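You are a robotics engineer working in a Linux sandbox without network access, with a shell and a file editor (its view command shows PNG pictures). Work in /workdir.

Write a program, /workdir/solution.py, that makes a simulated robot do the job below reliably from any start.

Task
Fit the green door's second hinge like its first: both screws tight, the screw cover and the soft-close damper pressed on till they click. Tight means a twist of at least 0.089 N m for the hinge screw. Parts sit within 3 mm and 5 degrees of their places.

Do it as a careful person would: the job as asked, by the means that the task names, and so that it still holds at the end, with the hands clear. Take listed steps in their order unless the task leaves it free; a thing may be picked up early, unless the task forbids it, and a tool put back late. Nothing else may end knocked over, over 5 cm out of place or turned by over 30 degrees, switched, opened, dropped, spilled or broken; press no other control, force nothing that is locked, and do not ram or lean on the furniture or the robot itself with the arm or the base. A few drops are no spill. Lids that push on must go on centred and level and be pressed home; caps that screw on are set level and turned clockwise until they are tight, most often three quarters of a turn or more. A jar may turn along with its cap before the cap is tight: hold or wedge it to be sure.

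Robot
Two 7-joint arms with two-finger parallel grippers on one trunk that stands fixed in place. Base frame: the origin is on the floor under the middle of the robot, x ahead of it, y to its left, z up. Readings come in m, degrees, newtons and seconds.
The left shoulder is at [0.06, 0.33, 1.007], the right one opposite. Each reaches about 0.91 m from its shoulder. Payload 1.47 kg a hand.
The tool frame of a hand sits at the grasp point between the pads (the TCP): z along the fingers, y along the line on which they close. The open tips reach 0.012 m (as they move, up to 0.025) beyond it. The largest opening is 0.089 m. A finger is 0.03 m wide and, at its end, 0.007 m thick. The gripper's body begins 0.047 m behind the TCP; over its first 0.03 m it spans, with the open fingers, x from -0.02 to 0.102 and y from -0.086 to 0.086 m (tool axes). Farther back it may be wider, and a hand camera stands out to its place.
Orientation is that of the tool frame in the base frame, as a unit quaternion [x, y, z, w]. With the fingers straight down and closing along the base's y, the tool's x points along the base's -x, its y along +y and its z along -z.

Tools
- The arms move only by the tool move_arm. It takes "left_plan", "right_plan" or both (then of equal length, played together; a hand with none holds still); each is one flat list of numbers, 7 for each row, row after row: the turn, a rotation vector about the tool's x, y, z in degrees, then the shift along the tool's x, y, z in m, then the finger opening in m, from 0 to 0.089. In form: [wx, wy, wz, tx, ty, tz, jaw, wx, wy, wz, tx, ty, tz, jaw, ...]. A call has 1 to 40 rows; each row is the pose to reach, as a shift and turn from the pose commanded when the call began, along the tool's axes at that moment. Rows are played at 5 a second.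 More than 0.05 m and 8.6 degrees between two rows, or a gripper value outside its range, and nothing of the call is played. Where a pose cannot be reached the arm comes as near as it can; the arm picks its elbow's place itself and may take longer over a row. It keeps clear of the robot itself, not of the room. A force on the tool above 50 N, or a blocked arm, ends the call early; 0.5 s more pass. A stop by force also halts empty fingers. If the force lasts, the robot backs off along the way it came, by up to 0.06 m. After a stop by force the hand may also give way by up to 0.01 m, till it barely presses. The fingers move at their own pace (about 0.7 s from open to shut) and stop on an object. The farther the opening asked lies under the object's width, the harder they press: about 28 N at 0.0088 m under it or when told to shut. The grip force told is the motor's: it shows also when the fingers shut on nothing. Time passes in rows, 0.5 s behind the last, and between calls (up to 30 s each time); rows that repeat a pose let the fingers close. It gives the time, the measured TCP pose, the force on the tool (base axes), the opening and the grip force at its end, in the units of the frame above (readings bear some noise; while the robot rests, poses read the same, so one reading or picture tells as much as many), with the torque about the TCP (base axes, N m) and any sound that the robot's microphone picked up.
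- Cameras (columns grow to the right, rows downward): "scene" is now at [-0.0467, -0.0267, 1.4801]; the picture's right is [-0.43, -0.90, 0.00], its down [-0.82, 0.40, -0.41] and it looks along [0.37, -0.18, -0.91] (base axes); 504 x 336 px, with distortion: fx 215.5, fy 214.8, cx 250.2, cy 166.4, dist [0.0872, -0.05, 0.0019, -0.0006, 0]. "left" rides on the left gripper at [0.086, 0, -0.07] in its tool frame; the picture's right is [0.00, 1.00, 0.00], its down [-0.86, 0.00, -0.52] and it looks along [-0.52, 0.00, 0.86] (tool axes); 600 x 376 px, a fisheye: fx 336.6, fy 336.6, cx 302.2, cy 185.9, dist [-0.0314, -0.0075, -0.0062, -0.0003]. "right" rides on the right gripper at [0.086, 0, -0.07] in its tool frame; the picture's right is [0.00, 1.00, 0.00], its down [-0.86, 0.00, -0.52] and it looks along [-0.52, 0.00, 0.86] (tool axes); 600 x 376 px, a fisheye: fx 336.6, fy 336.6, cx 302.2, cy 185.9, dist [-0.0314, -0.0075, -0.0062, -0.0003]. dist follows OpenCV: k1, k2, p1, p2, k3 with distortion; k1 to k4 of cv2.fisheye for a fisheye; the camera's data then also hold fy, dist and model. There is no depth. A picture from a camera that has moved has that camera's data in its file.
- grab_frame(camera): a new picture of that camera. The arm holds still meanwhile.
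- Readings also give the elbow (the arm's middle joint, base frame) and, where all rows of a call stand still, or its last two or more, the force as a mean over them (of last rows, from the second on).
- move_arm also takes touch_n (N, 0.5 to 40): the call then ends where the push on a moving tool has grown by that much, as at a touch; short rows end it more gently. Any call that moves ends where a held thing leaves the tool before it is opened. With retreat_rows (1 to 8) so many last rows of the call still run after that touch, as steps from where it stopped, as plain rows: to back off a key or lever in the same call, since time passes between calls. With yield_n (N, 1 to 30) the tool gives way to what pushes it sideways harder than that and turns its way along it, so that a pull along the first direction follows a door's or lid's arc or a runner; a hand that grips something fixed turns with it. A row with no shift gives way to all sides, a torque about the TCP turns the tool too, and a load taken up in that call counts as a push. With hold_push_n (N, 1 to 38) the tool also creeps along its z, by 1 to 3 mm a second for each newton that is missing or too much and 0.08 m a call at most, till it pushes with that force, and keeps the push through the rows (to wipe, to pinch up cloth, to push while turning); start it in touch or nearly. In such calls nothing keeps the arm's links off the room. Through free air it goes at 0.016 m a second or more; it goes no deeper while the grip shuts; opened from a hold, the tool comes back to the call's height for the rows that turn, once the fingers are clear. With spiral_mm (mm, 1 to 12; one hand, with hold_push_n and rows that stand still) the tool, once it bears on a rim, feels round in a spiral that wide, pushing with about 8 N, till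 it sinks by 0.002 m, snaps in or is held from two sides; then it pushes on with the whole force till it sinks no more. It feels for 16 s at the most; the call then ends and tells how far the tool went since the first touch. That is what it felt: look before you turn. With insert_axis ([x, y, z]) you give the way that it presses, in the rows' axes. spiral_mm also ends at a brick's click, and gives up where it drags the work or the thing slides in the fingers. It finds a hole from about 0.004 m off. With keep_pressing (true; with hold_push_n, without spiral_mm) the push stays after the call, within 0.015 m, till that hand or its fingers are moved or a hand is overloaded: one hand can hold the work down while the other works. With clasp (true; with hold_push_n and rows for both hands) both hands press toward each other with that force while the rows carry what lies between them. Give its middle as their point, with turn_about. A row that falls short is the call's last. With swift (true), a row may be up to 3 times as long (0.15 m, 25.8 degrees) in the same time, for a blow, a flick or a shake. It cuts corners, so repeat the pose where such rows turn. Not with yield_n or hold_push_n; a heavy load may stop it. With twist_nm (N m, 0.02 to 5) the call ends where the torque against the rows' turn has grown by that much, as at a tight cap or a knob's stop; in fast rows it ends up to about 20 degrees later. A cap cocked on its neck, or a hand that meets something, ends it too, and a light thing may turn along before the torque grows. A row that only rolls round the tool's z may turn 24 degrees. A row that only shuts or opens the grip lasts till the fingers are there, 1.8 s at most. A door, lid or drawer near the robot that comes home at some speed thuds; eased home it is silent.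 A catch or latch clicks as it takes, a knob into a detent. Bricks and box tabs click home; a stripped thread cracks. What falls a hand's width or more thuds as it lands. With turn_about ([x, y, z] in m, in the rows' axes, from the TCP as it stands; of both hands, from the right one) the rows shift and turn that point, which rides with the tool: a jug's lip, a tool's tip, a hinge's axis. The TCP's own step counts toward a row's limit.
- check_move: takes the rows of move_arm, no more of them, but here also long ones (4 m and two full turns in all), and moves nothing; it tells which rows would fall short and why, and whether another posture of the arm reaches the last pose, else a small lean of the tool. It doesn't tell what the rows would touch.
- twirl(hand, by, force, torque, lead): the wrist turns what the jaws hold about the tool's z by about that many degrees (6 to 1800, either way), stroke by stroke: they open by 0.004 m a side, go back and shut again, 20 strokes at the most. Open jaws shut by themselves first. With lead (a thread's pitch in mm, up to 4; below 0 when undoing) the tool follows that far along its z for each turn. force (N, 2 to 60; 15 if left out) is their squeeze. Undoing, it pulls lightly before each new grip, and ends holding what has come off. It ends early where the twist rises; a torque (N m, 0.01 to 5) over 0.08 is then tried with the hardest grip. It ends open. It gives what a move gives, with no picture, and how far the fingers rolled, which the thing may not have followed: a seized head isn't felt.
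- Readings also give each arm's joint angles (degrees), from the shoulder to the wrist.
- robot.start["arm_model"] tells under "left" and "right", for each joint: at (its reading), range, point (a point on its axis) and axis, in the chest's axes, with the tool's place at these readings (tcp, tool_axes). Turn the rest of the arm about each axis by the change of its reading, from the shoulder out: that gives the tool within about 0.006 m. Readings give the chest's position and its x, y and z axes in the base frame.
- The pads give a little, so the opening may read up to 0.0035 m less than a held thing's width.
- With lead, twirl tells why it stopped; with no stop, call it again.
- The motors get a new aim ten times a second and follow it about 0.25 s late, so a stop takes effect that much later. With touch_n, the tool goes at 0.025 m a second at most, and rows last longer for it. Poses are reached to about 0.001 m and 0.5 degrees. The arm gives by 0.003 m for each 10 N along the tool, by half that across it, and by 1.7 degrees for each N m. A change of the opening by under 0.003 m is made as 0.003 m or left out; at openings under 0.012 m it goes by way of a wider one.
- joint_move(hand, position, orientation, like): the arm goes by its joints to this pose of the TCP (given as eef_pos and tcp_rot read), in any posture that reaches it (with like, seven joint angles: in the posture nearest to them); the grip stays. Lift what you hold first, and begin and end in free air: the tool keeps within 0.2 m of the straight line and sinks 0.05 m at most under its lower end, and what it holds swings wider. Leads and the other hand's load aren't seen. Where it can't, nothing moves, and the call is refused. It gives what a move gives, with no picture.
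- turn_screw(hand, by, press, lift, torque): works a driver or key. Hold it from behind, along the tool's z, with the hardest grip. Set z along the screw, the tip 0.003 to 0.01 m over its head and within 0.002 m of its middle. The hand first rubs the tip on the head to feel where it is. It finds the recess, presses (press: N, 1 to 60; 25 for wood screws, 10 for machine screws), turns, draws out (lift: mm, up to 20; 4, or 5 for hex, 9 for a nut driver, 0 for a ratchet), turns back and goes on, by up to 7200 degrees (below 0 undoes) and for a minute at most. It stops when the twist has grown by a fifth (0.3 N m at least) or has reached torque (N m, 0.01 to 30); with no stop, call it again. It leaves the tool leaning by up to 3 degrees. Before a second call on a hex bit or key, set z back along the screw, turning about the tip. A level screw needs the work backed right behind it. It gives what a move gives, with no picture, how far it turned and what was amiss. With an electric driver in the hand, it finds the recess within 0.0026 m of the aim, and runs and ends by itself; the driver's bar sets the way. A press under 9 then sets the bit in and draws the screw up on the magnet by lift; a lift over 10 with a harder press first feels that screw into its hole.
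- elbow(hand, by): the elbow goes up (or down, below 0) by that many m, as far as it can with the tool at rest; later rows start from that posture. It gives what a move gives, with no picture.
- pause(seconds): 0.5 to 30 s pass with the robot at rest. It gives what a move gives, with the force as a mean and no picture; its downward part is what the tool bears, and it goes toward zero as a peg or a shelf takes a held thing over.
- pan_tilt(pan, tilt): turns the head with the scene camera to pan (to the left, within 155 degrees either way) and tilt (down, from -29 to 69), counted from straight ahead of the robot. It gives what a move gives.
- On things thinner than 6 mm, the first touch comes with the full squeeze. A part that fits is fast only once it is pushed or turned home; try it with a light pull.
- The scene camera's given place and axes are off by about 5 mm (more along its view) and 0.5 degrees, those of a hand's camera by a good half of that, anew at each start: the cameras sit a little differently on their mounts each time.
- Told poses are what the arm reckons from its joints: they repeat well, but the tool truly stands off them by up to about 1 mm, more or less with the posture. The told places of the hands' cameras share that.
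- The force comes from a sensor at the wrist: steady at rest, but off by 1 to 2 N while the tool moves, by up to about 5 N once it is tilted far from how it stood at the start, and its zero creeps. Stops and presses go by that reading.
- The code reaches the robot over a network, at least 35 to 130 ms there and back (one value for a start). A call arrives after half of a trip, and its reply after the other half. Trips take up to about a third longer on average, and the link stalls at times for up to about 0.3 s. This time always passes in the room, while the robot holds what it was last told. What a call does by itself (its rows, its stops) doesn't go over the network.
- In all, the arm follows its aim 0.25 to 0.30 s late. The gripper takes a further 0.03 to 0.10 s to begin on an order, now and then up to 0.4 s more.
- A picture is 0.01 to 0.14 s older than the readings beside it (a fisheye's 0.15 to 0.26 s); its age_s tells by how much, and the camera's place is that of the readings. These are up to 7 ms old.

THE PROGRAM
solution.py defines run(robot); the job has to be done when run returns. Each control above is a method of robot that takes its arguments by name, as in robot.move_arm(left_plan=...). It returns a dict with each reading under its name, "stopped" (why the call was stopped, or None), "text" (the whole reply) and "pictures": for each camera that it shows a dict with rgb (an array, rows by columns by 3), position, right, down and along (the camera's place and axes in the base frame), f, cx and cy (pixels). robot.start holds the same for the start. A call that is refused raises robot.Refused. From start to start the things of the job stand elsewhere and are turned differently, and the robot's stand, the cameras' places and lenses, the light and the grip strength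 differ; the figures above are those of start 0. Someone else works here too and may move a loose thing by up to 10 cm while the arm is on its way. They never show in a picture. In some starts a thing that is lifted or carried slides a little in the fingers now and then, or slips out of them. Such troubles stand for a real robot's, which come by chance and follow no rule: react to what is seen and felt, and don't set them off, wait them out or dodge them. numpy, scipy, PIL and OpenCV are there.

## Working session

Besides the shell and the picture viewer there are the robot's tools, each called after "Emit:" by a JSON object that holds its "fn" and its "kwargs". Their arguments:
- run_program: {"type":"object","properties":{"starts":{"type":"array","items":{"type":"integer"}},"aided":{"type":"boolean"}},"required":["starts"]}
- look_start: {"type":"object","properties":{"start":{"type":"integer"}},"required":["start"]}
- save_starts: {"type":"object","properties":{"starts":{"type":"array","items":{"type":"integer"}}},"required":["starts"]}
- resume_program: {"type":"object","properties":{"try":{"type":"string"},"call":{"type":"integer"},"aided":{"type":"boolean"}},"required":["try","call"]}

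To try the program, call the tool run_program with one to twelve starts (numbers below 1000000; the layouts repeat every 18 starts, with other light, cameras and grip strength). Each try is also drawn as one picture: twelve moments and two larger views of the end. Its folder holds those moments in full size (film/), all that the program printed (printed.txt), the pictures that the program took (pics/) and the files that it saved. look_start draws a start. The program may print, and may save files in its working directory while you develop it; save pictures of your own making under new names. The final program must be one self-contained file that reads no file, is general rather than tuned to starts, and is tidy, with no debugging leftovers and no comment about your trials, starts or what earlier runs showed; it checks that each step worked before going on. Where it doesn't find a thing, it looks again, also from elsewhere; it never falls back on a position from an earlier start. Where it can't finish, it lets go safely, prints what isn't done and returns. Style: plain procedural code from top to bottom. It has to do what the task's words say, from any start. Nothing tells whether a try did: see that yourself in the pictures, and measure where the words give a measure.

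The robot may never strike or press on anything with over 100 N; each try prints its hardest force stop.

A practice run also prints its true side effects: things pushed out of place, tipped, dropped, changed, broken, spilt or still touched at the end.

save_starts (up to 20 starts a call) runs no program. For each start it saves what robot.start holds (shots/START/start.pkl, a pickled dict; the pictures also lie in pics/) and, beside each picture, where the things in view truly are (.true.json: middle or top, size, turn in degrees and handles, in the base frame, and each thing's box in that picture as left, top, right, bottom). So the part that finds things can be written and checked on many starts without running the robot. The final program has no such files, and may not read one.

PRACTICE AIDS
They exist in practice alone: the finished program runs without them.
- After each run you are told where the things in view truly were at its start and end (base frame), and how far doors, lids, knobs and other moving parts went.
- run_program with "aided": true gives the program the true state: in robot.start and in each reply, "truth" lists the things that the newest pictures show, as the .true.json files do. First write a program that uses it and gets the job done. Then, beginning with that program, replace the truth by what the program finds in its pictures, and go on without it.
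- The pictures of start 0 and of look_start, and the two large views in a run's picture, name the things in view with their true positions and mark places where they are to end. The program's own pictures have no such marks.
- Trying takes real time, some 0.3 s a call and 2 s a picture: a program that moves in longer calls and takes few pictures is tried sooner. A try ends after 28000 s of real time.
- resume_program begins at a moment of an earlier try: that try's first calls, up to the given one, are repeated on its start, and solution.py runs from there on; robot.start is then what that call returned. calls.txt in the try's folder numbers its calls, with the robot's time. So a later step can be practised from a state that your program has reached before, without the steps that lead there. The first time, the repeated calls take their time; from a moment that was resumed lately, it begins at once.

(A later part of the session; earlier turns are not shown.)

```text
truly, parts that move: way bar (green end pushed in: it drives in; red: o slides from -5 (shut) to 5 (open) mm: 5 at the start, 5 to 5 on the way, 5 at the end; electric cross screwdriver shaft turns from 0 (shut) to 360 (open) degrees: 0 at the start, 0 to 0 on the way, 0 at the end; handover box right inner wall turns from 90 (shut) to 0 (open) degrees: -0 at the start, -0 to -0 on the way, -0 at the end; handover box right wall top turns from 90 (shut) to 0 (open) degrees: -0 at the start, -0 to -0 on the way, -0 at the end; handover box right outer wall turns from 90 (shut) to 0 (open) degrees: -0 at the start, -0 to -0 on the way, -0 at the end; handover box right back ear turns from 90 (shut) to 0 (open) degrees: 0 at the start, 0 to 0 on the way, 0 at the end; handover box left outer wall turns from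 90 (shut) to 0 (open) degrees: -0 at the start, -0 to -0 on the way, -0 at the end; handover box front wall turns from 90 (shut) to 0 (open) degrees: 0 at the start, 0 to 0 on the way, 0 at the end
seat the hinge: the hinge is not where it should be
seat the hinge: there is no room to take the hinge
seat the hinge: there is no room to take the hinge
seat the hinge: there is no room to take the hinge
seat the hinge: there is no room to take the hinge
Not done: seat the hinge; start the first screw; start the second screw; tighten the first screw; tighten the second screw; put the driver back; press the cover on; press the damper on; look the hinge over
== end at call 225 t 459.2

start 27: the program ran to its end; ended at 1357 s after 693 calls; force stops 1, the hardest at 52 N; side effects: none; picture: runs/043_start27/film.png
truly, at the start (base frame, m): loose cup hinge middle [0.359, -0.069, 0.752], turned -92.0 degrees; hinge screw middle [0.381, 0.021, 0.743], turned 129.0 degrees; hinge screw middle [0.403, -0.179, 0.743], turned -163.0 degrees; hinge screw cover middle [0.42, 0.225, 0.745], turned 74.0 degrees; soft-close damper middle [0.348, -0.263, 0.751], turned -39.0 degrees; electric cross screwdriver middle [0.493, -0.276, 0.899], turned -91.0 degrees; way bar (green end pushed in: it drives in; red: o middle [0.488, -0.276, 0.848], slid to 0.005 (shut -0.005, open 0.005); handover label middle [0.483, 0.285, 0.8], turned -90.0 degrees; label feeder middle [0.524, 0.285, 0.77], turned -90.0 degrees; electric cross screwdriver shaft middle [0.494, -0.276, 0.795], turned to 0.0 degrees (shut 0.0, open 360.0); tool block middle [0.494, -0.276, 0.775], turned -91.0 degrees; hinge leaflet middle [0.759, -0.065, 0.873], turned -90.0 degrees; handover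 box right inner wall middle [0.407, 0.382, 0.741], turned to -0.0 degrees (shut 90.0, open 0.0); handover box right wall top middle [0.407, 0.414, 0.741], turned to -0.0 degrees (shut 90.0, open 0.0)
truly, at the end (base frame, m): loose cup hinge middle [0.439, -0.105, 0.767], turned -90.0 degrees; hinge screw middle [0.474, -0.128, 0.76], turned 0.0 degrees; hinge screw middle [0.474, -0.083, 0.76], turned 15.0 degrees; hinge screw cover middle [0.474, -0.105, 0.769], turned -90.0 degrees; soft-close damper middle [0.43, -0.105, 0.785], turned -90.0 degrees; handover box middle [0.407, 0.56, 0.741], turned -90.0 degrees; handover box front wall middle [0.326, 0.56, 0.741], turned to 0.0 degrees (shut 90.0, open 0.0); handover box back wall middle [0.488, 0.56, 0.741], turned to -0.0 degrees (shut 90.0, open 0.0); handover box right front ear middle [0.328, 0.458, 0.741], turned to -0.0 degrees (shut 90.0, open 0.0); handover box right outer wall middle [0.407, 0.447, 0.741], turned to -0.0 degrees (shut 90.0, open 0.0); handover box left front ear middle [0.328, 0.662, 0.741], turned to -0.0 degrees (shut 90.0, open 0.0); handover box left outer wall middle [0.407, 0.673, 0.741], turned to -0.0 degrees (shut 90.0, open 0.0); electric cross screwdriver middle [0.495, -0.275, 0.899], turned -91.0 degrees; handover box right back ear middle [0.487, 0.457, 0.741], turned to 0.0 degrees (shut 90.0, open 0.0); handover box right wall top middle [0.407, 0.414, 0.741], turned to -0.0 degrees (shut 90.0, open 0.0); handover box left back ear middle [0.487, 0.662, 0.741], turned to 0.0 degrees (shut 90.0, open 0.0)
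truly, parts that move: way bar (green end pushed in: it drives in; red: o slides from -5 (shut) to 5 (open) mm: 5 at the start, 5 to 5 on the way, 5 at the end; electric cross screwdriver shaft turns from 0 (shut) to 360 (open) degrees: 0 at the start, -2872.1 to 0 on the way, -2869.9 at the end; handover box right inner wall turns from 90 (shut) to 0 (open) degrees: -0 at the start, -0 to -0 on the way, -0 at the end; handover box right wall top turns from 90 (shut) to 0 (open) degrees: -0 at the start, -0 to -0 on the way, -0 at the end; handover box front wall turns from 90 (shut) to 0 (open) degrees: 0 at the start, 0 to 0 on the way, 0 at the end; handover box back wall turns from 90 (shut) to 0 (open) degrees: -0 at the start, -0 to -0 on the way, -0 at the end; handover box right front ear turns from 90 (shut) to 0 (open) degrees: -0 at the start, -0 to -0 on the way, -0 at the end; handover box left front ear turns from 90 (shut) to 0 (open) degrees: -0 at the start, -0 to -0 on the way, -0 at the end
start the first screw: the first screw cannot be found steadily
start the first screw: the fingers met something on their way to the first screw
start the first screw: the first screw has slipped in the right hand
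start the second screw: the fingers met something on their way to the second screw
start the second screw: the second screw cannot be found steadily
start the second screw: the second screw cannot be found steadily
start the second screw: the second screw cannot be found steadily
start the second screw: the fingers met something on their way to the second screw
start the second screw: the second screw has slipped in the left hand
start the second screw: the fingers met something on their way to the second screw
Done: the hinge is fitted.
== end at call 693 t 1356.8

start 29: the program ran to its end; ended at 538 s after 249 calls; force stops 0; side effects: none; picture: runs/043_start29/film.png
truly, at the start (base frame, m): loose cup hinge middle [0.265, -0.125, 0.756], turned 18.0 degrees; hinge screw middle [0.279, -0.227, 0.743], turned 165.0 degrees; hinge screw middle [0.298, -0.28, 0.743], turned -120.0 degrees; hinge screw cover middle [0.328, -0.01, 0.745], turned 94.0 degrees; soft-close damper middle [0.37, 0.239, 0.751], turned 0.0 degrees; electric cross screwdriver middle [0.483, -0.252, 0.899], turned -82.0 degrees; way bar (green end pushed in: it drives in; red: o middle [0.479, -0.253, 0.848], slid to 0.005 (shut -0.005, open 0.005); electric cross screwdriver shaft middle [0.484, -0.252, 0.795], turned to 0.0 degrees (shut 0.0, open 360.0); tool block middle [0.484, -0.252, 0.775], turned -82.0 degrees; handover label middle [0.433, 0.335, 0.8], turned -90.0 degrees; label feeder middle [0.474, 0.335, 0.77], turned -90.0 degrees; hinge leaflet middle [0.705, -0.005, 0.873], turned -91.0 degrees; handover box right inner wall middle [0.357, 0.432, 0.741], turned to -0.0 degrees (shut 90.0, open 0.0)
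truly, at the end (base frame, m): loose cup hinge middle [0.388, -0.055, 0.767], turned -91.0 degrees; hinge screw cover middle [0.424, -0.056, 0.769], turned 90.0 degrees; soft-close damper middle [0.38, -0.054, 0.785], turned -91.0 degrees; handover box middle [0.357, 0.61, 0.741], turned -90.0 degrees; handover box right outer wall middle [0.357, 0.497, 0.741], turned to -0.0 degrees (shut 90.0, open 0.0); handover box right back ear middle [0.437, 0.507, 0.741], turned to 0.0 degrees (shut 90.0, open 0.0); handover box back wall middle [0.438, 0.61, 0.741], turned to -0.0 degrees (shut 90.0, open 0.0); handover box right wall top middle [0.357, 0.464, 0.741], turned to -0.0 degrees (shut 90.0, open 0.0); handover box right front ear middle [0.278, 0.508, 0.741], turned to -0.0 degrees (shut 90.0, open 0.0); handover box front wall middle [0.276, 0.61, 0.741], turned to 0.0 degrees (shut 90.0, open 0.0); handover box right inner wall middle [0.357, 0.432, 0.741], turned to -0.0 degrees (shut 90.0, open 0.0); handover label middle [0.433, 0.335, 0.8], turned -90.0 degrees; handover box right lid wing middle [0.518, 0.516, 0.741], turned to 0.0 degrees (shut 90.0, open 0.0); handover box lid middle [0.518, 0.61, 0.741], turned to -0.0 degrees (shut 90.0, open 0.0); handover box left back ear middle [0.437, 0.712, 0.741], turned to 0.0 degrees (shut 90.0, open 0.0); handover box left outer wall middle [0.357, 0.723, 0.741], turned to -0.0 degrees (shut 90.0, open 0.0)
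truly, parts that move: way bar (green end pushed in: it drives in; red: o slides from -5 (shut) to 5 (open) mm: 5 at the start, 5 to 5 on the way, 5 at the end; electric cross screwdriver shaft turns from 0 (shut) to 360 (open) degrees: 0 at the start, -2837.6 to 0 on the way, -2835.6 at the end; handover box right inner wall turns from 90 (shut) to 0 (open) degrees: -0 at the start, -0 to -0 on the way, -0 at the end; handover box right outer wall turns from 90 (shut) to 0 (open) degrees: -0 at the start, -0 to -0 on the way, -0 at the end; handover box right back ear turns from 90 (shut) to 0 (open) degrees: 0 at the start, 0 to 0 on the way, 0 at the end; handover box back wall turns from 90 (shut) to 0 (open) degrees: -0 at the start, -0 to -0 on the way, -0 at the end; handover box right wall top turns from 90 (shut) to 0 (open) degrees: -0 at the start, -0 to -0 on the way, -0 at the end; handover box right front ear turns from 90 (shut) to 0 (open) degrees: -0 at the start, -0 to -0 on the way, -0 at the end
Done: the hinge is fitted.
== end at call 249 t 538.1

start 30: the program ran to its end; ended at 601 s after 280 calls; force stops 0; side effects: dh block power is still touched; picture: runs/043_start30/film.png
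truly, at the start (base frame, m): loose cup hinge middle [0.317, -0.281, 0.756], turned 100.0 degrees; hinge screw middle [0.33, -0.068, 0.743], turned 113.0 degrees; hinge screw middle [0.369, -0.203, 0.743], turned 156.0 degrees; hinge screw cover middle [0.255, -0.164, 0.745], turned 67.0 degrees; soft-close damper middle [0.284, 0.05, 0.751], turned 87.0 degrees; electric cross screwdriver middle [0.508, -0.296, 0.899], turned -60.0 degrees; way bar (green end pushed in: it drives in; red: o middle [0.504, -0.298, 0.848], slid to 0.005 (shut -0.005, open 0.005); electric cross screwdriver shaft middle [0.509, -0.295, 0.795], turned to 0.0 degrees (shut 0.0, open 360.0); tool block middle [0.509, -0.295, 0.775], turned -60.0 degrees; handover label middle [0.433, 0.285, 0.8], turned -90.0 degrees; label feeder middle [0.474, 0.285, 0.77], turned -90.0 degrees; hinge leaflet middle [0.706, -0.095, 0.873], turned -92.0 degrees
truly, at the end (base frame, m): loose cup hinge middle [0.388, -0.105, 0.767], turned -90.0 degrees; hinge screw middle [0.424, -0.128, 0.76], turned -163.0 degrees; hinge screw middle [0.424, -0.083, 0.76], turned 151.0 degrees; hinge screw cover middle [0.255, -0.164, 0.745], turned 67.0 degrees; soft-close damper middle [0.284, 0.05, 0.751], turned 87.0 degrees; electric cross screwdriver middle [0.511, -0.311, 0.979], turned -82.0 degrees; way bar (green end pushed in: it drives in; red: o middle [0.507, -0.311, 0.928], slid to 0.005 (shut -0.005, open 0.005); electric cross screwdriver shaft middle [0.512, -0.31, 0.875], turned to -2823.2 degrees (shut 0.0, open 360.0); tool block middle [0.508, -0.295, 0.775], turned -60.0 degrees; handover box middle [0.357, 0.56, 0.741], turned -90.0 degrees; handover box back wall middle [0.438, 0.56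, 0.741], turned to -0.0 degrees (shut 90.0, open 0.0); handover box front wall middle [0.276, 0.56, 0.741], turned to 0.0 degrees (shut 90.0, open 0.0); handover box left outer wall middle [0.357, 0.673, 0.741], turned to -0.0 degrees (shut 90.0, open 0.0); handover box right outer wall middle [0.357, 0.447, 0.741], turned to -0.0 degrees (shut 90.0, open 0.0); handover box left back ear middle [0.437, 0.662, 0.741], turned to 0.0 degrees (shut 90.0, open 0.0); handover box right back ear middle [0.437, 0.457, 0.741], turned to 0.0 degrees (shut 90.0, open 0.0)
truly, parts that move: way bar (green end pushed in: it drives in; red: o slides from -5 (shut) to 5 (open) mm: 5 at the start, 5 to 5 on the way, 5 at the end; electric cross screwdriver shaft turns from 0 (shut) to 360 (open) degrees: 0 at the start, -2825.6 to 0 on the way, -2823.2 at the end; handover box back wall turns from 90 (shut) to 0 (open) degrees: -0 at the start, -0 to -0 on the way, -0 at the end; handover box front wall turns from 90 (shut) to 0 (open) degrees: 0 at the start, 0 to 0 on the way, 0 at the end; handover box left outer wall turns from 90 (shut) to 0 (open) degrees: -0 at the start, -0 to -0 on the way, -0 at the end; handover box right outer wall turns from 90 (shut) to 0 (open) degrees: -0 at the start, -0 to -0 on the way, -0 at the end; handover box left back ear turns from 90 (shut) to 0 (open) degrees: 0 at the start, 0 to 0 on the way, 0 at the end; handover box right back ear turns from 90 (shut) to 0 (open) degrees: 0 at the start, 0 to 0 on the way, 0 at the end
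start the first screw: the first screw has slipped in the left hand
start the first screw: the first screw has slipped in the right hand
put the driver back: the tool block is not where it should be
put the driver back: the tool block is not where it should be
put the driver back: the tool block is not where it should be
put the driver back: the tool block is not where it should be
take the hands away: the tool block is not where it should be
take the hands away: the tool block is not where it should be
take the hands away: the tool block is not where it should be
take the hands away: the tool block is not where it should be
Not done: put the driver back; press the cover on; press the damper on; look the hinge over; take the hands away
== end at call 280 t 601.1

start 33: the program ran to its end; ended at 634 s after 294 calls; force stops 0; side effects: none; picture: runs/043_start33/film.png
truly, at the start (base frame, m): loose cup hinge middle [0.35, -0.334, 0.752], turned -39.0 degrees; hinge screw middle [0.358, 0.038, 0.743], turned -139.0 degrees; hinge screw middle [0.323, -0.016, 0.743], turned -167.0 degrees; hinge screw cover middle [0.316, -0.097, 0.745], turned 167.0 degrees; soft-close damper middle [0.359, 0.124, 0.751], turned 74.0 degrees; electric cross screwdriver middle [0.557, -0.28, 0.899], turned -88.0 degrees; way bar (green end pushed in: it drives in; red: o middle [0.552, -0.28, 0.848], slid to 0.005 (shut -0.005, open 0.005); electric cross screwdriver shaft middle [0.557, -0.28, 0.795], turned to 0.0 degrees (shut 0.0, open 360.0); tool block middle [0.558, -0.28, 0.775], turned -88.0 degrees; handover label middle [0.483, 0.285, 0.8], turned -90.0 degrees; label feeder middle [0.524, 0.285, 0.77], turned -90.0 degrees; handover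 box right inner wall middle [0.407, 0.382, 0.741], turned to -0.0 degrees (shut 90.0, open 0.0); hinge leaflet middle [0.759, -0.065, 0.873], turned -90.0 degrees; handover box right wall top middle [0.407, 0.414, 0.741], turned to -0.0 degrees (shut 90.0, open 0.0)
truly, at the end (base frame, m): loose cup hinge middle [0.438, -0.105, 0.767], turned -91.0 degrees; hinge screw middle [0.474, -0.083, 0.76], turned 140.0 degrees; hinge screw middle [0.474, -0.128, 0.76], turned 60.0 degrees; hinge screw cover middle [0.474, -0.105, 0.769], turned 90.0 degrees; soft-close damper middle [0.43, -0.105, 0.785], turned -91.0 degrees; handover box middle [0.407, 0.56, 0.741], turned -90.0 degrees; handover box front wall middle [0.326, 0.56, 0.741], turned to 0.0 degrees (shut 90.0, open 0.0); handover box back wall middle [0.488, 0.56, 0.741], turned to -0.0 degrees (shut 90.0, open 0.0); handover box right front ear middle [0.328, 0.458, 0.741], turned to -0.0 degrees (shut 90.0, open 0.0); handover box right outer wall middle [0.407, 0.447, 0.741], turned to -0.0 degrees (shut 90.0, open 0.0); handover box left front ear middle [0.328, 0.662, 0.741], turned to -0.0 degrees (shut 90.0, open 0.0); handover box left outer wall middle [0.407, 0.673, 0.741], turned to -0.0 degrees (shut 90.0, open 0.0); handover box right back ear middle [0.487, 0.457, 0.741], turned to 0.0 degrees (shut 90.0, open 0.0); handover box right wall top middle [0.407, 0.414, 0.741], turned to -0.0 degrees (shut 90.0, open 0.0); handover box left back ear middle [0.487, 0.662, 0.741], turned to 0.0 degrees (shut 90.0, open 0.0); handover box left wall top middle [0.407, 0.706, 0.741], turned to -0.0 degrees (shut 90.0, open 0.0)
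truly, parts that move: way bar (green end pushed in: it drives in; red: o slides from -5 (shut) to 5 (open) mm: 5 at the start, 5 to 5 on the way, 5 at the end; electric cross screwdriver shaft turns from 0 (shut) to 360 (open) degrees: 0 at the start, -2836 to 0 on the way, -2833.9 at the end; handover box right inner wall turns from 90 (shut) to 0 (open) degrees: -0 at the start, -0 to -0 on the way, -0 at the end; handover box right wall top turns from 90 (shut) to 0 (open) degrees: -0 at the start, -0 to -0 on the way, -0 at the end; handover box front wall turns from 90 (shut) to 0 (open) degrees: 0 at the start, 0 to 0 on the way, 0 at the end; handover box back wall turns from 90 (shut) to 0 (open) degrees: -0 at the start, -0 to -0 on the way, -0 at the end; handover box right front ear turns from 90 (shut) to 0 (open) degrees: -0 at the start, -0 to -0 on the way, -0 at the end; handover box left front ear turns from 90 (shut) to 0 (open) degrees: -0 at the start, -0 to -0 on the way, -0 at the end
Done: the hinge is fitted.
== end at call 294 t 634.2
```

```bash
cd /workdir; ls; wc -l src/*.py
```

```text
__pycache__
dev
pics
runs
shots
solution.py
src
start0
view
   31 src/00_head.py
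  153 src/10_geom.py
  151 src/20_fit.py
   85 src/25_models.py
  168 src/30_search.py
  111 src/40_motion.py
  243 src/50_world.py
  245 src/60_pick.py
  317 src/70_steps.py
   70 src/90_run.py
 1574 total
```

```bash
cd /workdir; cat src/00_head.py src/10_geom.py src/20_fit.py
```

```text
"""Fits the door's second cup hinge: hinge into its bore, two screws, screw cover, soft-close damper."""
import itertools

import cv2
import numpy as np
from numpy.linalg import inv
from scipy import ndimage
from scipy.spatial.transform import Rotation

MM = 0.001
FLIP = np.diag([1.0, -1.0, -1.0, 1.0])
OPEN = 0.089
HANDS = ("left", "right")
# The height of the TCP at which an empty hand passes over everything on the bench.
CRUISE = 1.05
SHOULDER = {"left": np.array([0.06, 0.33, 1.007]), "right": np.array([0.06, -0.33, 1.007])}
# The share of a model's edges that the pictures have to confirm: for a thing that is searched for, and for one whose place is known.
SURE, LIKELY = 0.38, 0.3

# What the program knows: the last reading, the jaws' orders, the cameras' mounts, the bench's height,
# the poses of the things that it has found, and what each hand holds (name, pose in the tool frame).
STATE = {}


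class Setback(Exception):
    """A check has failed; the step has to be taken up again."""


class Slip(Setback):
    """A part has slipped in the fingers or out of them."""

# ---------------------------------------------------------------- geometry

def frame(position=(0, 0, 0), rotation=np.eye(3)):
    pose = np.eye(4)
    pose[:3, :3], pose[:3, 3] = rotation, position
    return pose


def shift(x=0.0, y=0.0, z=0.0):
    return frame((x, y, z))


def turn(axis, degrees):
    return frame(rotation=Rotation.from_euler(axis, degrees, degrees=True).as_matrix())


def nudge(six):
    """The pose made of a shift (m) and a rotation vector (rad)."""
    return frame(six[:3], Rotation.from_rotvec(six[3:]).as_matrix())


def as_six(pose):
    return np.r_[pose[:3, 3], Rotation.from_matrix(pose[:3, :3]).as_rotvec()]


def apply(pose, points):
    return np.asarray(points, float) @ pose[:3, :3].T + pose[:3, 3]


def unit(v):
    return v / (np.linalg.norm(v, axis=-1, keepdims=True) + 1e-12)


def wrap(degrees):
    return (degrees + 180.0) % 360.0 - 180.0


def heading(vector):
    return float(np.degrees(np.arctan2(vector[1], vector[0])))


def angle_of(pose):
    return float(np.degrees(Rotation.from_matrix(pose[:3, :3]).magnitude()))


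def apart(one, other):
    return float(np.linalg.norm(one[:3, 3] - other[:3, 3]))


def tilt_of(pose):
    return float(np.degrees(np.arccos(np.clip(abs(pose[2, 2]), 0, 1))))


def upright(position, facing):
    """A tool pose with the fingers straight down and the camera's side toward the heading `facing`."""
    return shift(*position) @ turn("z", facing) @ FLIP


def tip_reach(jaw):
    """How far the finger tips stand beyond the TCP at this opening."""
    return float(np.interp(jaw, [0.0, 0.02, 0.04, 0.06, 0.075, 0.089], [0.0251, 0.0253, 0.0241, 0.0209, 0.0171, 0.012]))


def lens_pose(view):
    return view["tool"] @ STATE["mount"][view["hand"]]


def to_pixels(view, local):
    """Pixels of points given in the camera's own axes."""
    across = np.hypot(local[..., 0], local[..., 1]) + 1e-9
    angle = np.minimum(np.arctan2(across, local[..., 2]), 1.25)
    k, a2 = view["dist"], angle * angle
    scale = angle * (1 + a2 * (k[0] + a2 * (k[1] + a2 * (k[2] + a2 * k[3])))) / across
    return np.stack([view["cx"] + view["f"] * scale * local[..., 0], view["cy"] + view["fy"] * scale * local[..., 1]], -1)


def project(view, points):
    return to_pixels(view, apply(inv(lens_pose(view)), points))


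def sight_lines(view, pixels):
    pixels = np.asarray(pixels, float)
    a, b = (pixels[..., 0] - view["cx"]) / view["f"], (pixels[..., 1] - view["cy"]) / view["fy"]
    bent, k = np.hypot(a, b) + 1e-9, view["dist"]
    angle = bent
    for _ in range(10):
        a2 = angle * angle
        angle = bent / (1 + a2 * (k[0] + a2 * (k[1] + a2 * (k[2] + a2 * k[3]))))
    local = np.stack([np.sin(angle) * a / bent, np.sin(angle) * b / bent, np.cos(angle)], -1)
    return local @ lens_pose(view)[:3, :3].T


def on_level(view, pixels, height):
    """Where the sight lines of these pixels meet a level plane."""
    eye, lines = lens_pose(view)[:3, 3], sight_lines(view, pixels)
    return eye + lines * ((height - eye[2]) / lines[..., 2])[..., None]


def sample(image, pixels):
    flat = np.ascontiguousarray(pixels.reshape(-1, 2), np.float32)
    padded = np.concatenate([flat, np.zeros((-len(flat) % 512, 2), np.float32)]).reshape(-1, 512, 2)
    values = cv2.remap(image, padded, None, cv2.INTER_LINEAR, borderMode=cv2.BORDER_REPLICATE)
    return values.reshape((-1,) + image.shape[2:])[:len(flat)].reshape(pixels.shape[:-1] + image.shape[2:])


def inside_picture(view, pixels, margin=3):
    rows, columns = view["rgb"].shape[:2]
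    u, v = pixels[..., 0], pixels[..., 1]
    return (u > margin) & (u < columns - 1 - margin) & (v > margin) & (v < rows - 1 - margin)


def hidden_by(boxes, points, eye):
    """Which of the points lie behind one of the boxes (low corner, high corner), seen from the eye."""
    hidden = np.zeros(len(points), bool)
    step = 1.0 / np.where(np.abs(eye - points) < 1e-9, 1e-9, eye - points)
    for low, high in boxes:
        a, b = (low - points) * step, (high - points) * step
        enter, leave = np.minimum(a, b).max(1), np.maximum(a, b).min(1)
        hidden |= (enter < leave) & (leave > 0) & (enter < 1)
    return hidden


def finger_boxes(jaw):
    """The fingers and their links as boxes in the tool frame."""
    tip, inner, boxes = tip_reach(jaw), jaw / 2, []
    for half, near, far, back, front in ((0.016, 0.0, 0.007, -0.047, 0.0), (0.012, 0.0, 0.0125, -0.047, -0.012),
                                         (0.019, 0.003, 0.022, -0.056, -0.031), (0.019, 0.0, 0.045, -0.09, -0.048)):
        for side in (1, -1):
            ys = sorted((side * (inner + near), side * (inner + far)))
            boxes.append([[-half, ys[0], tip + back], [half, ys[1], tip + front]])
    return np.array(boxes)


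def box_points(box, step):
    """Points over the faces of a box (low corner, high corner)."""
    axes = [np.linspace(low, high, int(np.ceil((high - low) / step)) + 1) for low, high in box.T]
    grid = np.stack(np.meshgrid(*axes, indexing="ij"), -1).reshape(-1, 3)
    return grid[((grid == box[0]) | (grid == box[1])).any(1)]


def box_distance(boxes, points):
    """How far each point lies outside the nearest box; below zero inside."""
    gaps = np.maximum(boxes[:, 0] - points[:, None], points[:, None] - boxes[:, 1])
    return (np.linalg.norm(np.maximum(gaps, 0), axis=2) + np.minimum(gaps.max(2), 0)).min(1)


def grown(boxes, margin):
    return boxes + np.array([[-margin], [margin]])


def top_of(shape, pose):
    return max(apply(pose, box_points(box, 1.0))[:, 2].max() for box in shape["boxes"])

# ---------------------------------------------------------------- edge models and their fit to pictures

def line(start, end, weight=1.0, spacing=1.5):
    """Samples along a straight edge given in mm: rows of point, direction and weight."""
    start, end = np.array(start, float), np.array(end, float)
    count = max(2, int(round(np.linalg.norm(end - start) / spacing)))
    points = start + (end - start) * ((np.arange(count) + 0.5) / count)[:, None]
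    return np.c_[points * MM, np.tile(unit(end - start), (count, 1)), np.full(count, weight)]


def arc(centre, radius, first=0, last=360, weight=1.0, axis=2, spacing=1.5):
    count = max(10, int(round(np.radians(last - first) * radius / spacing)))
    a = np.radians(first + (last - first) * (np.arange(count) + 0.5) / count)
    ring = np.roll(np.c_[np.cos(a), np.sin(a), 0 * a], axis + 1, axis=1)
    along = np.roll(np.c_[-np.sin(a), np.cos(a), 0 * a], axis + 1, axis=1)
    return np.c_[(np.array(centre, float) + radius * ring) * MM, along, np.full(count, weight)]


def rectangle(x0, x1, y0, y1, z, weight=1.0, spacing=1.5):
    return np.vstack([line((x0 + 0.8, y, z), (x1 - 0.8, y, z), weight, spacing) for y in (y0, y1)]
                     + [line((x, y0 + 0.8, z), (x, y1 - 0.8, z), weight, spacing) for x in (x0, x1)])


def box_edges(x0, x1, y0, y1, z0, z1, spacing=1.5):
    posts = [line((x, y, z0 + 0.8), (x, y, z1 - 0.8), 0.5, spacing) for x in (x0, x1) for y in (y0, y1)]
    return np.vstack([rectangle(x0, x1, y0, y1, z1, 1.0, spacing), rectangle(x0, x1, y0, y1, z0, 0.5, spacing)] + posts)


def model(edges, solids=(), rods=()):
    """Edges, the boxes that can hide them (x0, x1, y0, y1, z0, z1) and round rods (start, end, radius), all in mm."""
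    boxes = np.array(solids, float).reshape(-1, 3, 2).transpose(0, 2, 1) * MM
    return {"edges": np.vstack([np.zeros((0, 7)), *edges]), "boxes": boxes, "rods": rods}


def outline(shape, eye):
    """The edge samples that a model shows to an eye (model axes), with the outlines of its rods."""
    parts = [shape["edges"]]
    for start, end, radius in shape["rods"]:
        start, end = np.array(start, float), np.array(end, float)
        aside = unit(np.cross(end - start, eye / MM - (start + end) / 2)) * radius
        parts += [line(start + side * aside, end + side * aside, spacing=1.0) for side in (1, -1)]
    edges = np.vstack(parts)
    end_on = np.abs((unit(eye - edges[:, :3]) * edges[:, 3:6]).sum(1)) > 0.94
    return edges[~hidden_by(grown(shape["boxes"], -0.0003), edges[:, :3], eye) & ~end_on]


def screens(view, shape):
    """What may hide a model in a view, as (boxes, pose): the fingers, what they hold and the other known things."""
    things = list(STATE["things"].items()) + [(name, view["tool"] @ grip) for name, grip in view["held"]]
    return [(grown(finger_boxes(view["jaw"]), 0.0008), view["tool"])] + view["screens"] + [
        (grown(SHAPES[name]["boxes"], -0.0005), pose) for name, pose in things if SHAPES[name] is not shape and name != "keep off"]


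def visible_edges(shape, pose, view):
    eye = lens_pose(view)[:3, 3]
    edges = outline(shape, apply(inv(pose), eye))
    points = apply(pose, edges[:, :3])
    shown = inside_picture(view, project(view, points))
    for boxes, place in screens(view, shape) if shape is not FINGERS else ():
        shown &= ~hidden_by(boxes, apply(inv(place), points), apply(inv(place), eye))
    return edges[shown]


def nearest_edges(view, pixels, along, normals, reach):
    """For each sample: how far across (px) the best picture edge lies, and how clear it is (0 to 1)."""
    steps = np.arange(-reach - 1.5, reach + 1.51, 0.5)
    spots = pixels[:, None] + steps[None, :, None] * normals[:, None]
    profile = sum(sample(view["tone"], spots + s * along[:, None]) for s in (-1.2, 0.0, 1.2)) / 3
    slope = np.linalg.norm(profile[:, 2:] - profile[:, :-2], axis=2)
    middle, steps = slope[:, 1:-1], steps[2:-2]
    level = np.linalg.norm(profile[:, 2:-2], axis=2) + 25.0
    clear = 1 - np.exp(-np.maximum(middle - view["noise"], 0) / level / 0.05)
    peaks = (middle >= slope[:, :-2]) & (middle > slope[:, 2:])
    best = (peaks * (clear + 0.1 * middle / level) * np.exp(-0.5 * (steps / (0.8 * reach)) ** 2)).argmax(1)
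    row = np.arange(len(best))
    before, top, after = slope[row, best], slope[row, best + 1], slope[row, best + 2]
    fine = np.clip(0.25 * (before - after) / np.minimum(before - 2 * top + after, -1e-6), -0.25, 0.25)
    return steps[best] + fine, (clear * peaks)[row, best]


def edge_terms(shape, pose, view, reach):
    """For each visible sample: how its pixel moves across the edge as the model moves in the camera's axes (six
    columns), how far off the picture's edge lies, how clear that is, and the sample's weight."""
    edges, in_lens = visible_edges(shape, pose, view), inv(lens_pose(view)) @ pose
    if len(edges) < 4:
        return np.zeros((0, 9))
    points = apply(in_lens, edges[:, :3])
    pixels = to_pixels(view, points)
    along = unit(to_pixels(view, apply(in_lens, edges[:, :3] + 0.0005 * edges[:, 3:6])) - pixels)
    normals = np.c_[-along[:, 1], along[:, 0]]
    slopes = np.stack([((to_pixels(view, points + step) - pixels) * normals).sum(1) for step in 1e-5 * np.eye(3)], 1) / 1e-5
    return np.c_[slopes, np.cross(points, slopes), np.c_[nearest_edges(view, pixels, along, normals, reach)], edges[:, 6]]


def in_own_axes(terms, in_lens):
    """The six columns of edge_terms for motions along and about the model's own axes."""
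    rotation, place = in_lens[:3, :3], in_lens[:3, 3]
    return np.c_[terms[:, :3] @ rotation, (terms[:, 3:6] - np.cross(place, terms[:, :3])) @ rotation]


def best_step(slopes, terms, reach, gone, freedom):
    """The robust least-squares step, held back by each motion's freedom, and the share of edges that then agree."""
    gaps, clears, weights = terms[:, 6:].T
    hold = (np.maximum(freedom, 1e-4) * np.tile(np.repeat([MM, np.pi / 180], 3), len(gone) // 6)) ** -2.0
    step = np.zeros(len(gone))
    for _ in range(5):
        trust = 0.5 * weights * clears / (1 + ((gaps - slopes @ step) / (0.35 * reach)) ** 2) ** 1.5
        step = np.linalg.solve(slopes.T @ (slopes * trust[:, None]) + np.diag(hold), slopes.T @ (trust * gaps) - gone * hold)
    return step, float((weights * clears * np.exp(-0.5 * ((gaps - slopes @ step) / 0.7) ** 2)).sum() / (weights.sum() + 3.0))


def fit_pose(shape, views, pose, freedom, reaches=(5, 4, 3, 2, 1.5, 1.5)):
    """Pulls a model onto the pictures' edges. `freedom` is how far each of its six motions may plausibly go
    (mm and degrees, model axes). Returns the pose and the share of its edges that the pictures confirm."""
    first, share = pose, 0.0
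    for reach in reaches:
        terms = [edge_terms(shape, pose, view, reach) for view in views]
        slopes = np.vstack([in_own_axes(t, inv(lens_pose(view)) @ pose) for t, view in zip(terms, views)])
        step, share = best_step(slopes, np.vstack(terms), reach, as_six(inv(first) @ pose), freedom)
        pose = pose @ nudge(step)
    return pose, share


def calibrate(views, door, reaches):
    """Finds how the cameras sit on the hands, from the open fingers and, if given, the door. Returns the door's pose."""
    first, freedom = door, [4, 4, 4, 0.4, 0.4, 0.4] * 2 + [20, 20, 3, 0.05, 0.05, 3]
    for reach in reaches:
        terms, slopes = [], []
        for view in views:
            column = 6 * HANDS.index(view["hand"])
            for shape, pose in ((FINGERS, view["tool"]), (DOOR, door)):
                if pose is not None:
                    terms.append(edge_terms(shape, pose, view, reach))
                    slopes.append(np.zeros((len(terms[-1]), 18)))
                    slopes[-1][:, column:column + 6] = -terms[-1][:, :6]
                    slopes[-1][:, 12:] = in_own_axes(terms[-1], inv(lens_pose(view)) @ pose) * (shape is DOOR)
        gone = [as_six(inv(NOMINAL_MOUNT) @ STATE["mount"][hand]) for hand in HANDS]
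        gone.append(np.zeros(6) if door is None else as_six(inv(first) @ door))
        step, _ = best_step(np.vstack(slopes), np.vstack(terms), reach, np.concatenate(gone), freedom)
        STATE["mount"] = {hand: STATE["mount"][hand] @ nudge(step[6 * k:6 * k + 6]) for k, hand in enumerate(HANDS)}
        door = None if door is None else door @ nudge(step[12:])
    return door


def make_view(picture, hand, tool, jaw, held=()):
    view = {key: picture[key] for key in ("rgb", "f", "fy", "cx", "cy", "dist")}
    tone = cv2.GaussianBlur(picture["rgb"].astype(np.float32), (0, 0), 0.6)
    grain = np.linalg.norm(tone[:, 1:] - tone[:, :-1], axis=2)
    view.update(hand=hand, tool=tool, jaw=jaw, held=held, screens=[], tone=tone, noise=1.2 * float(np.median(grain)))
    return view
```

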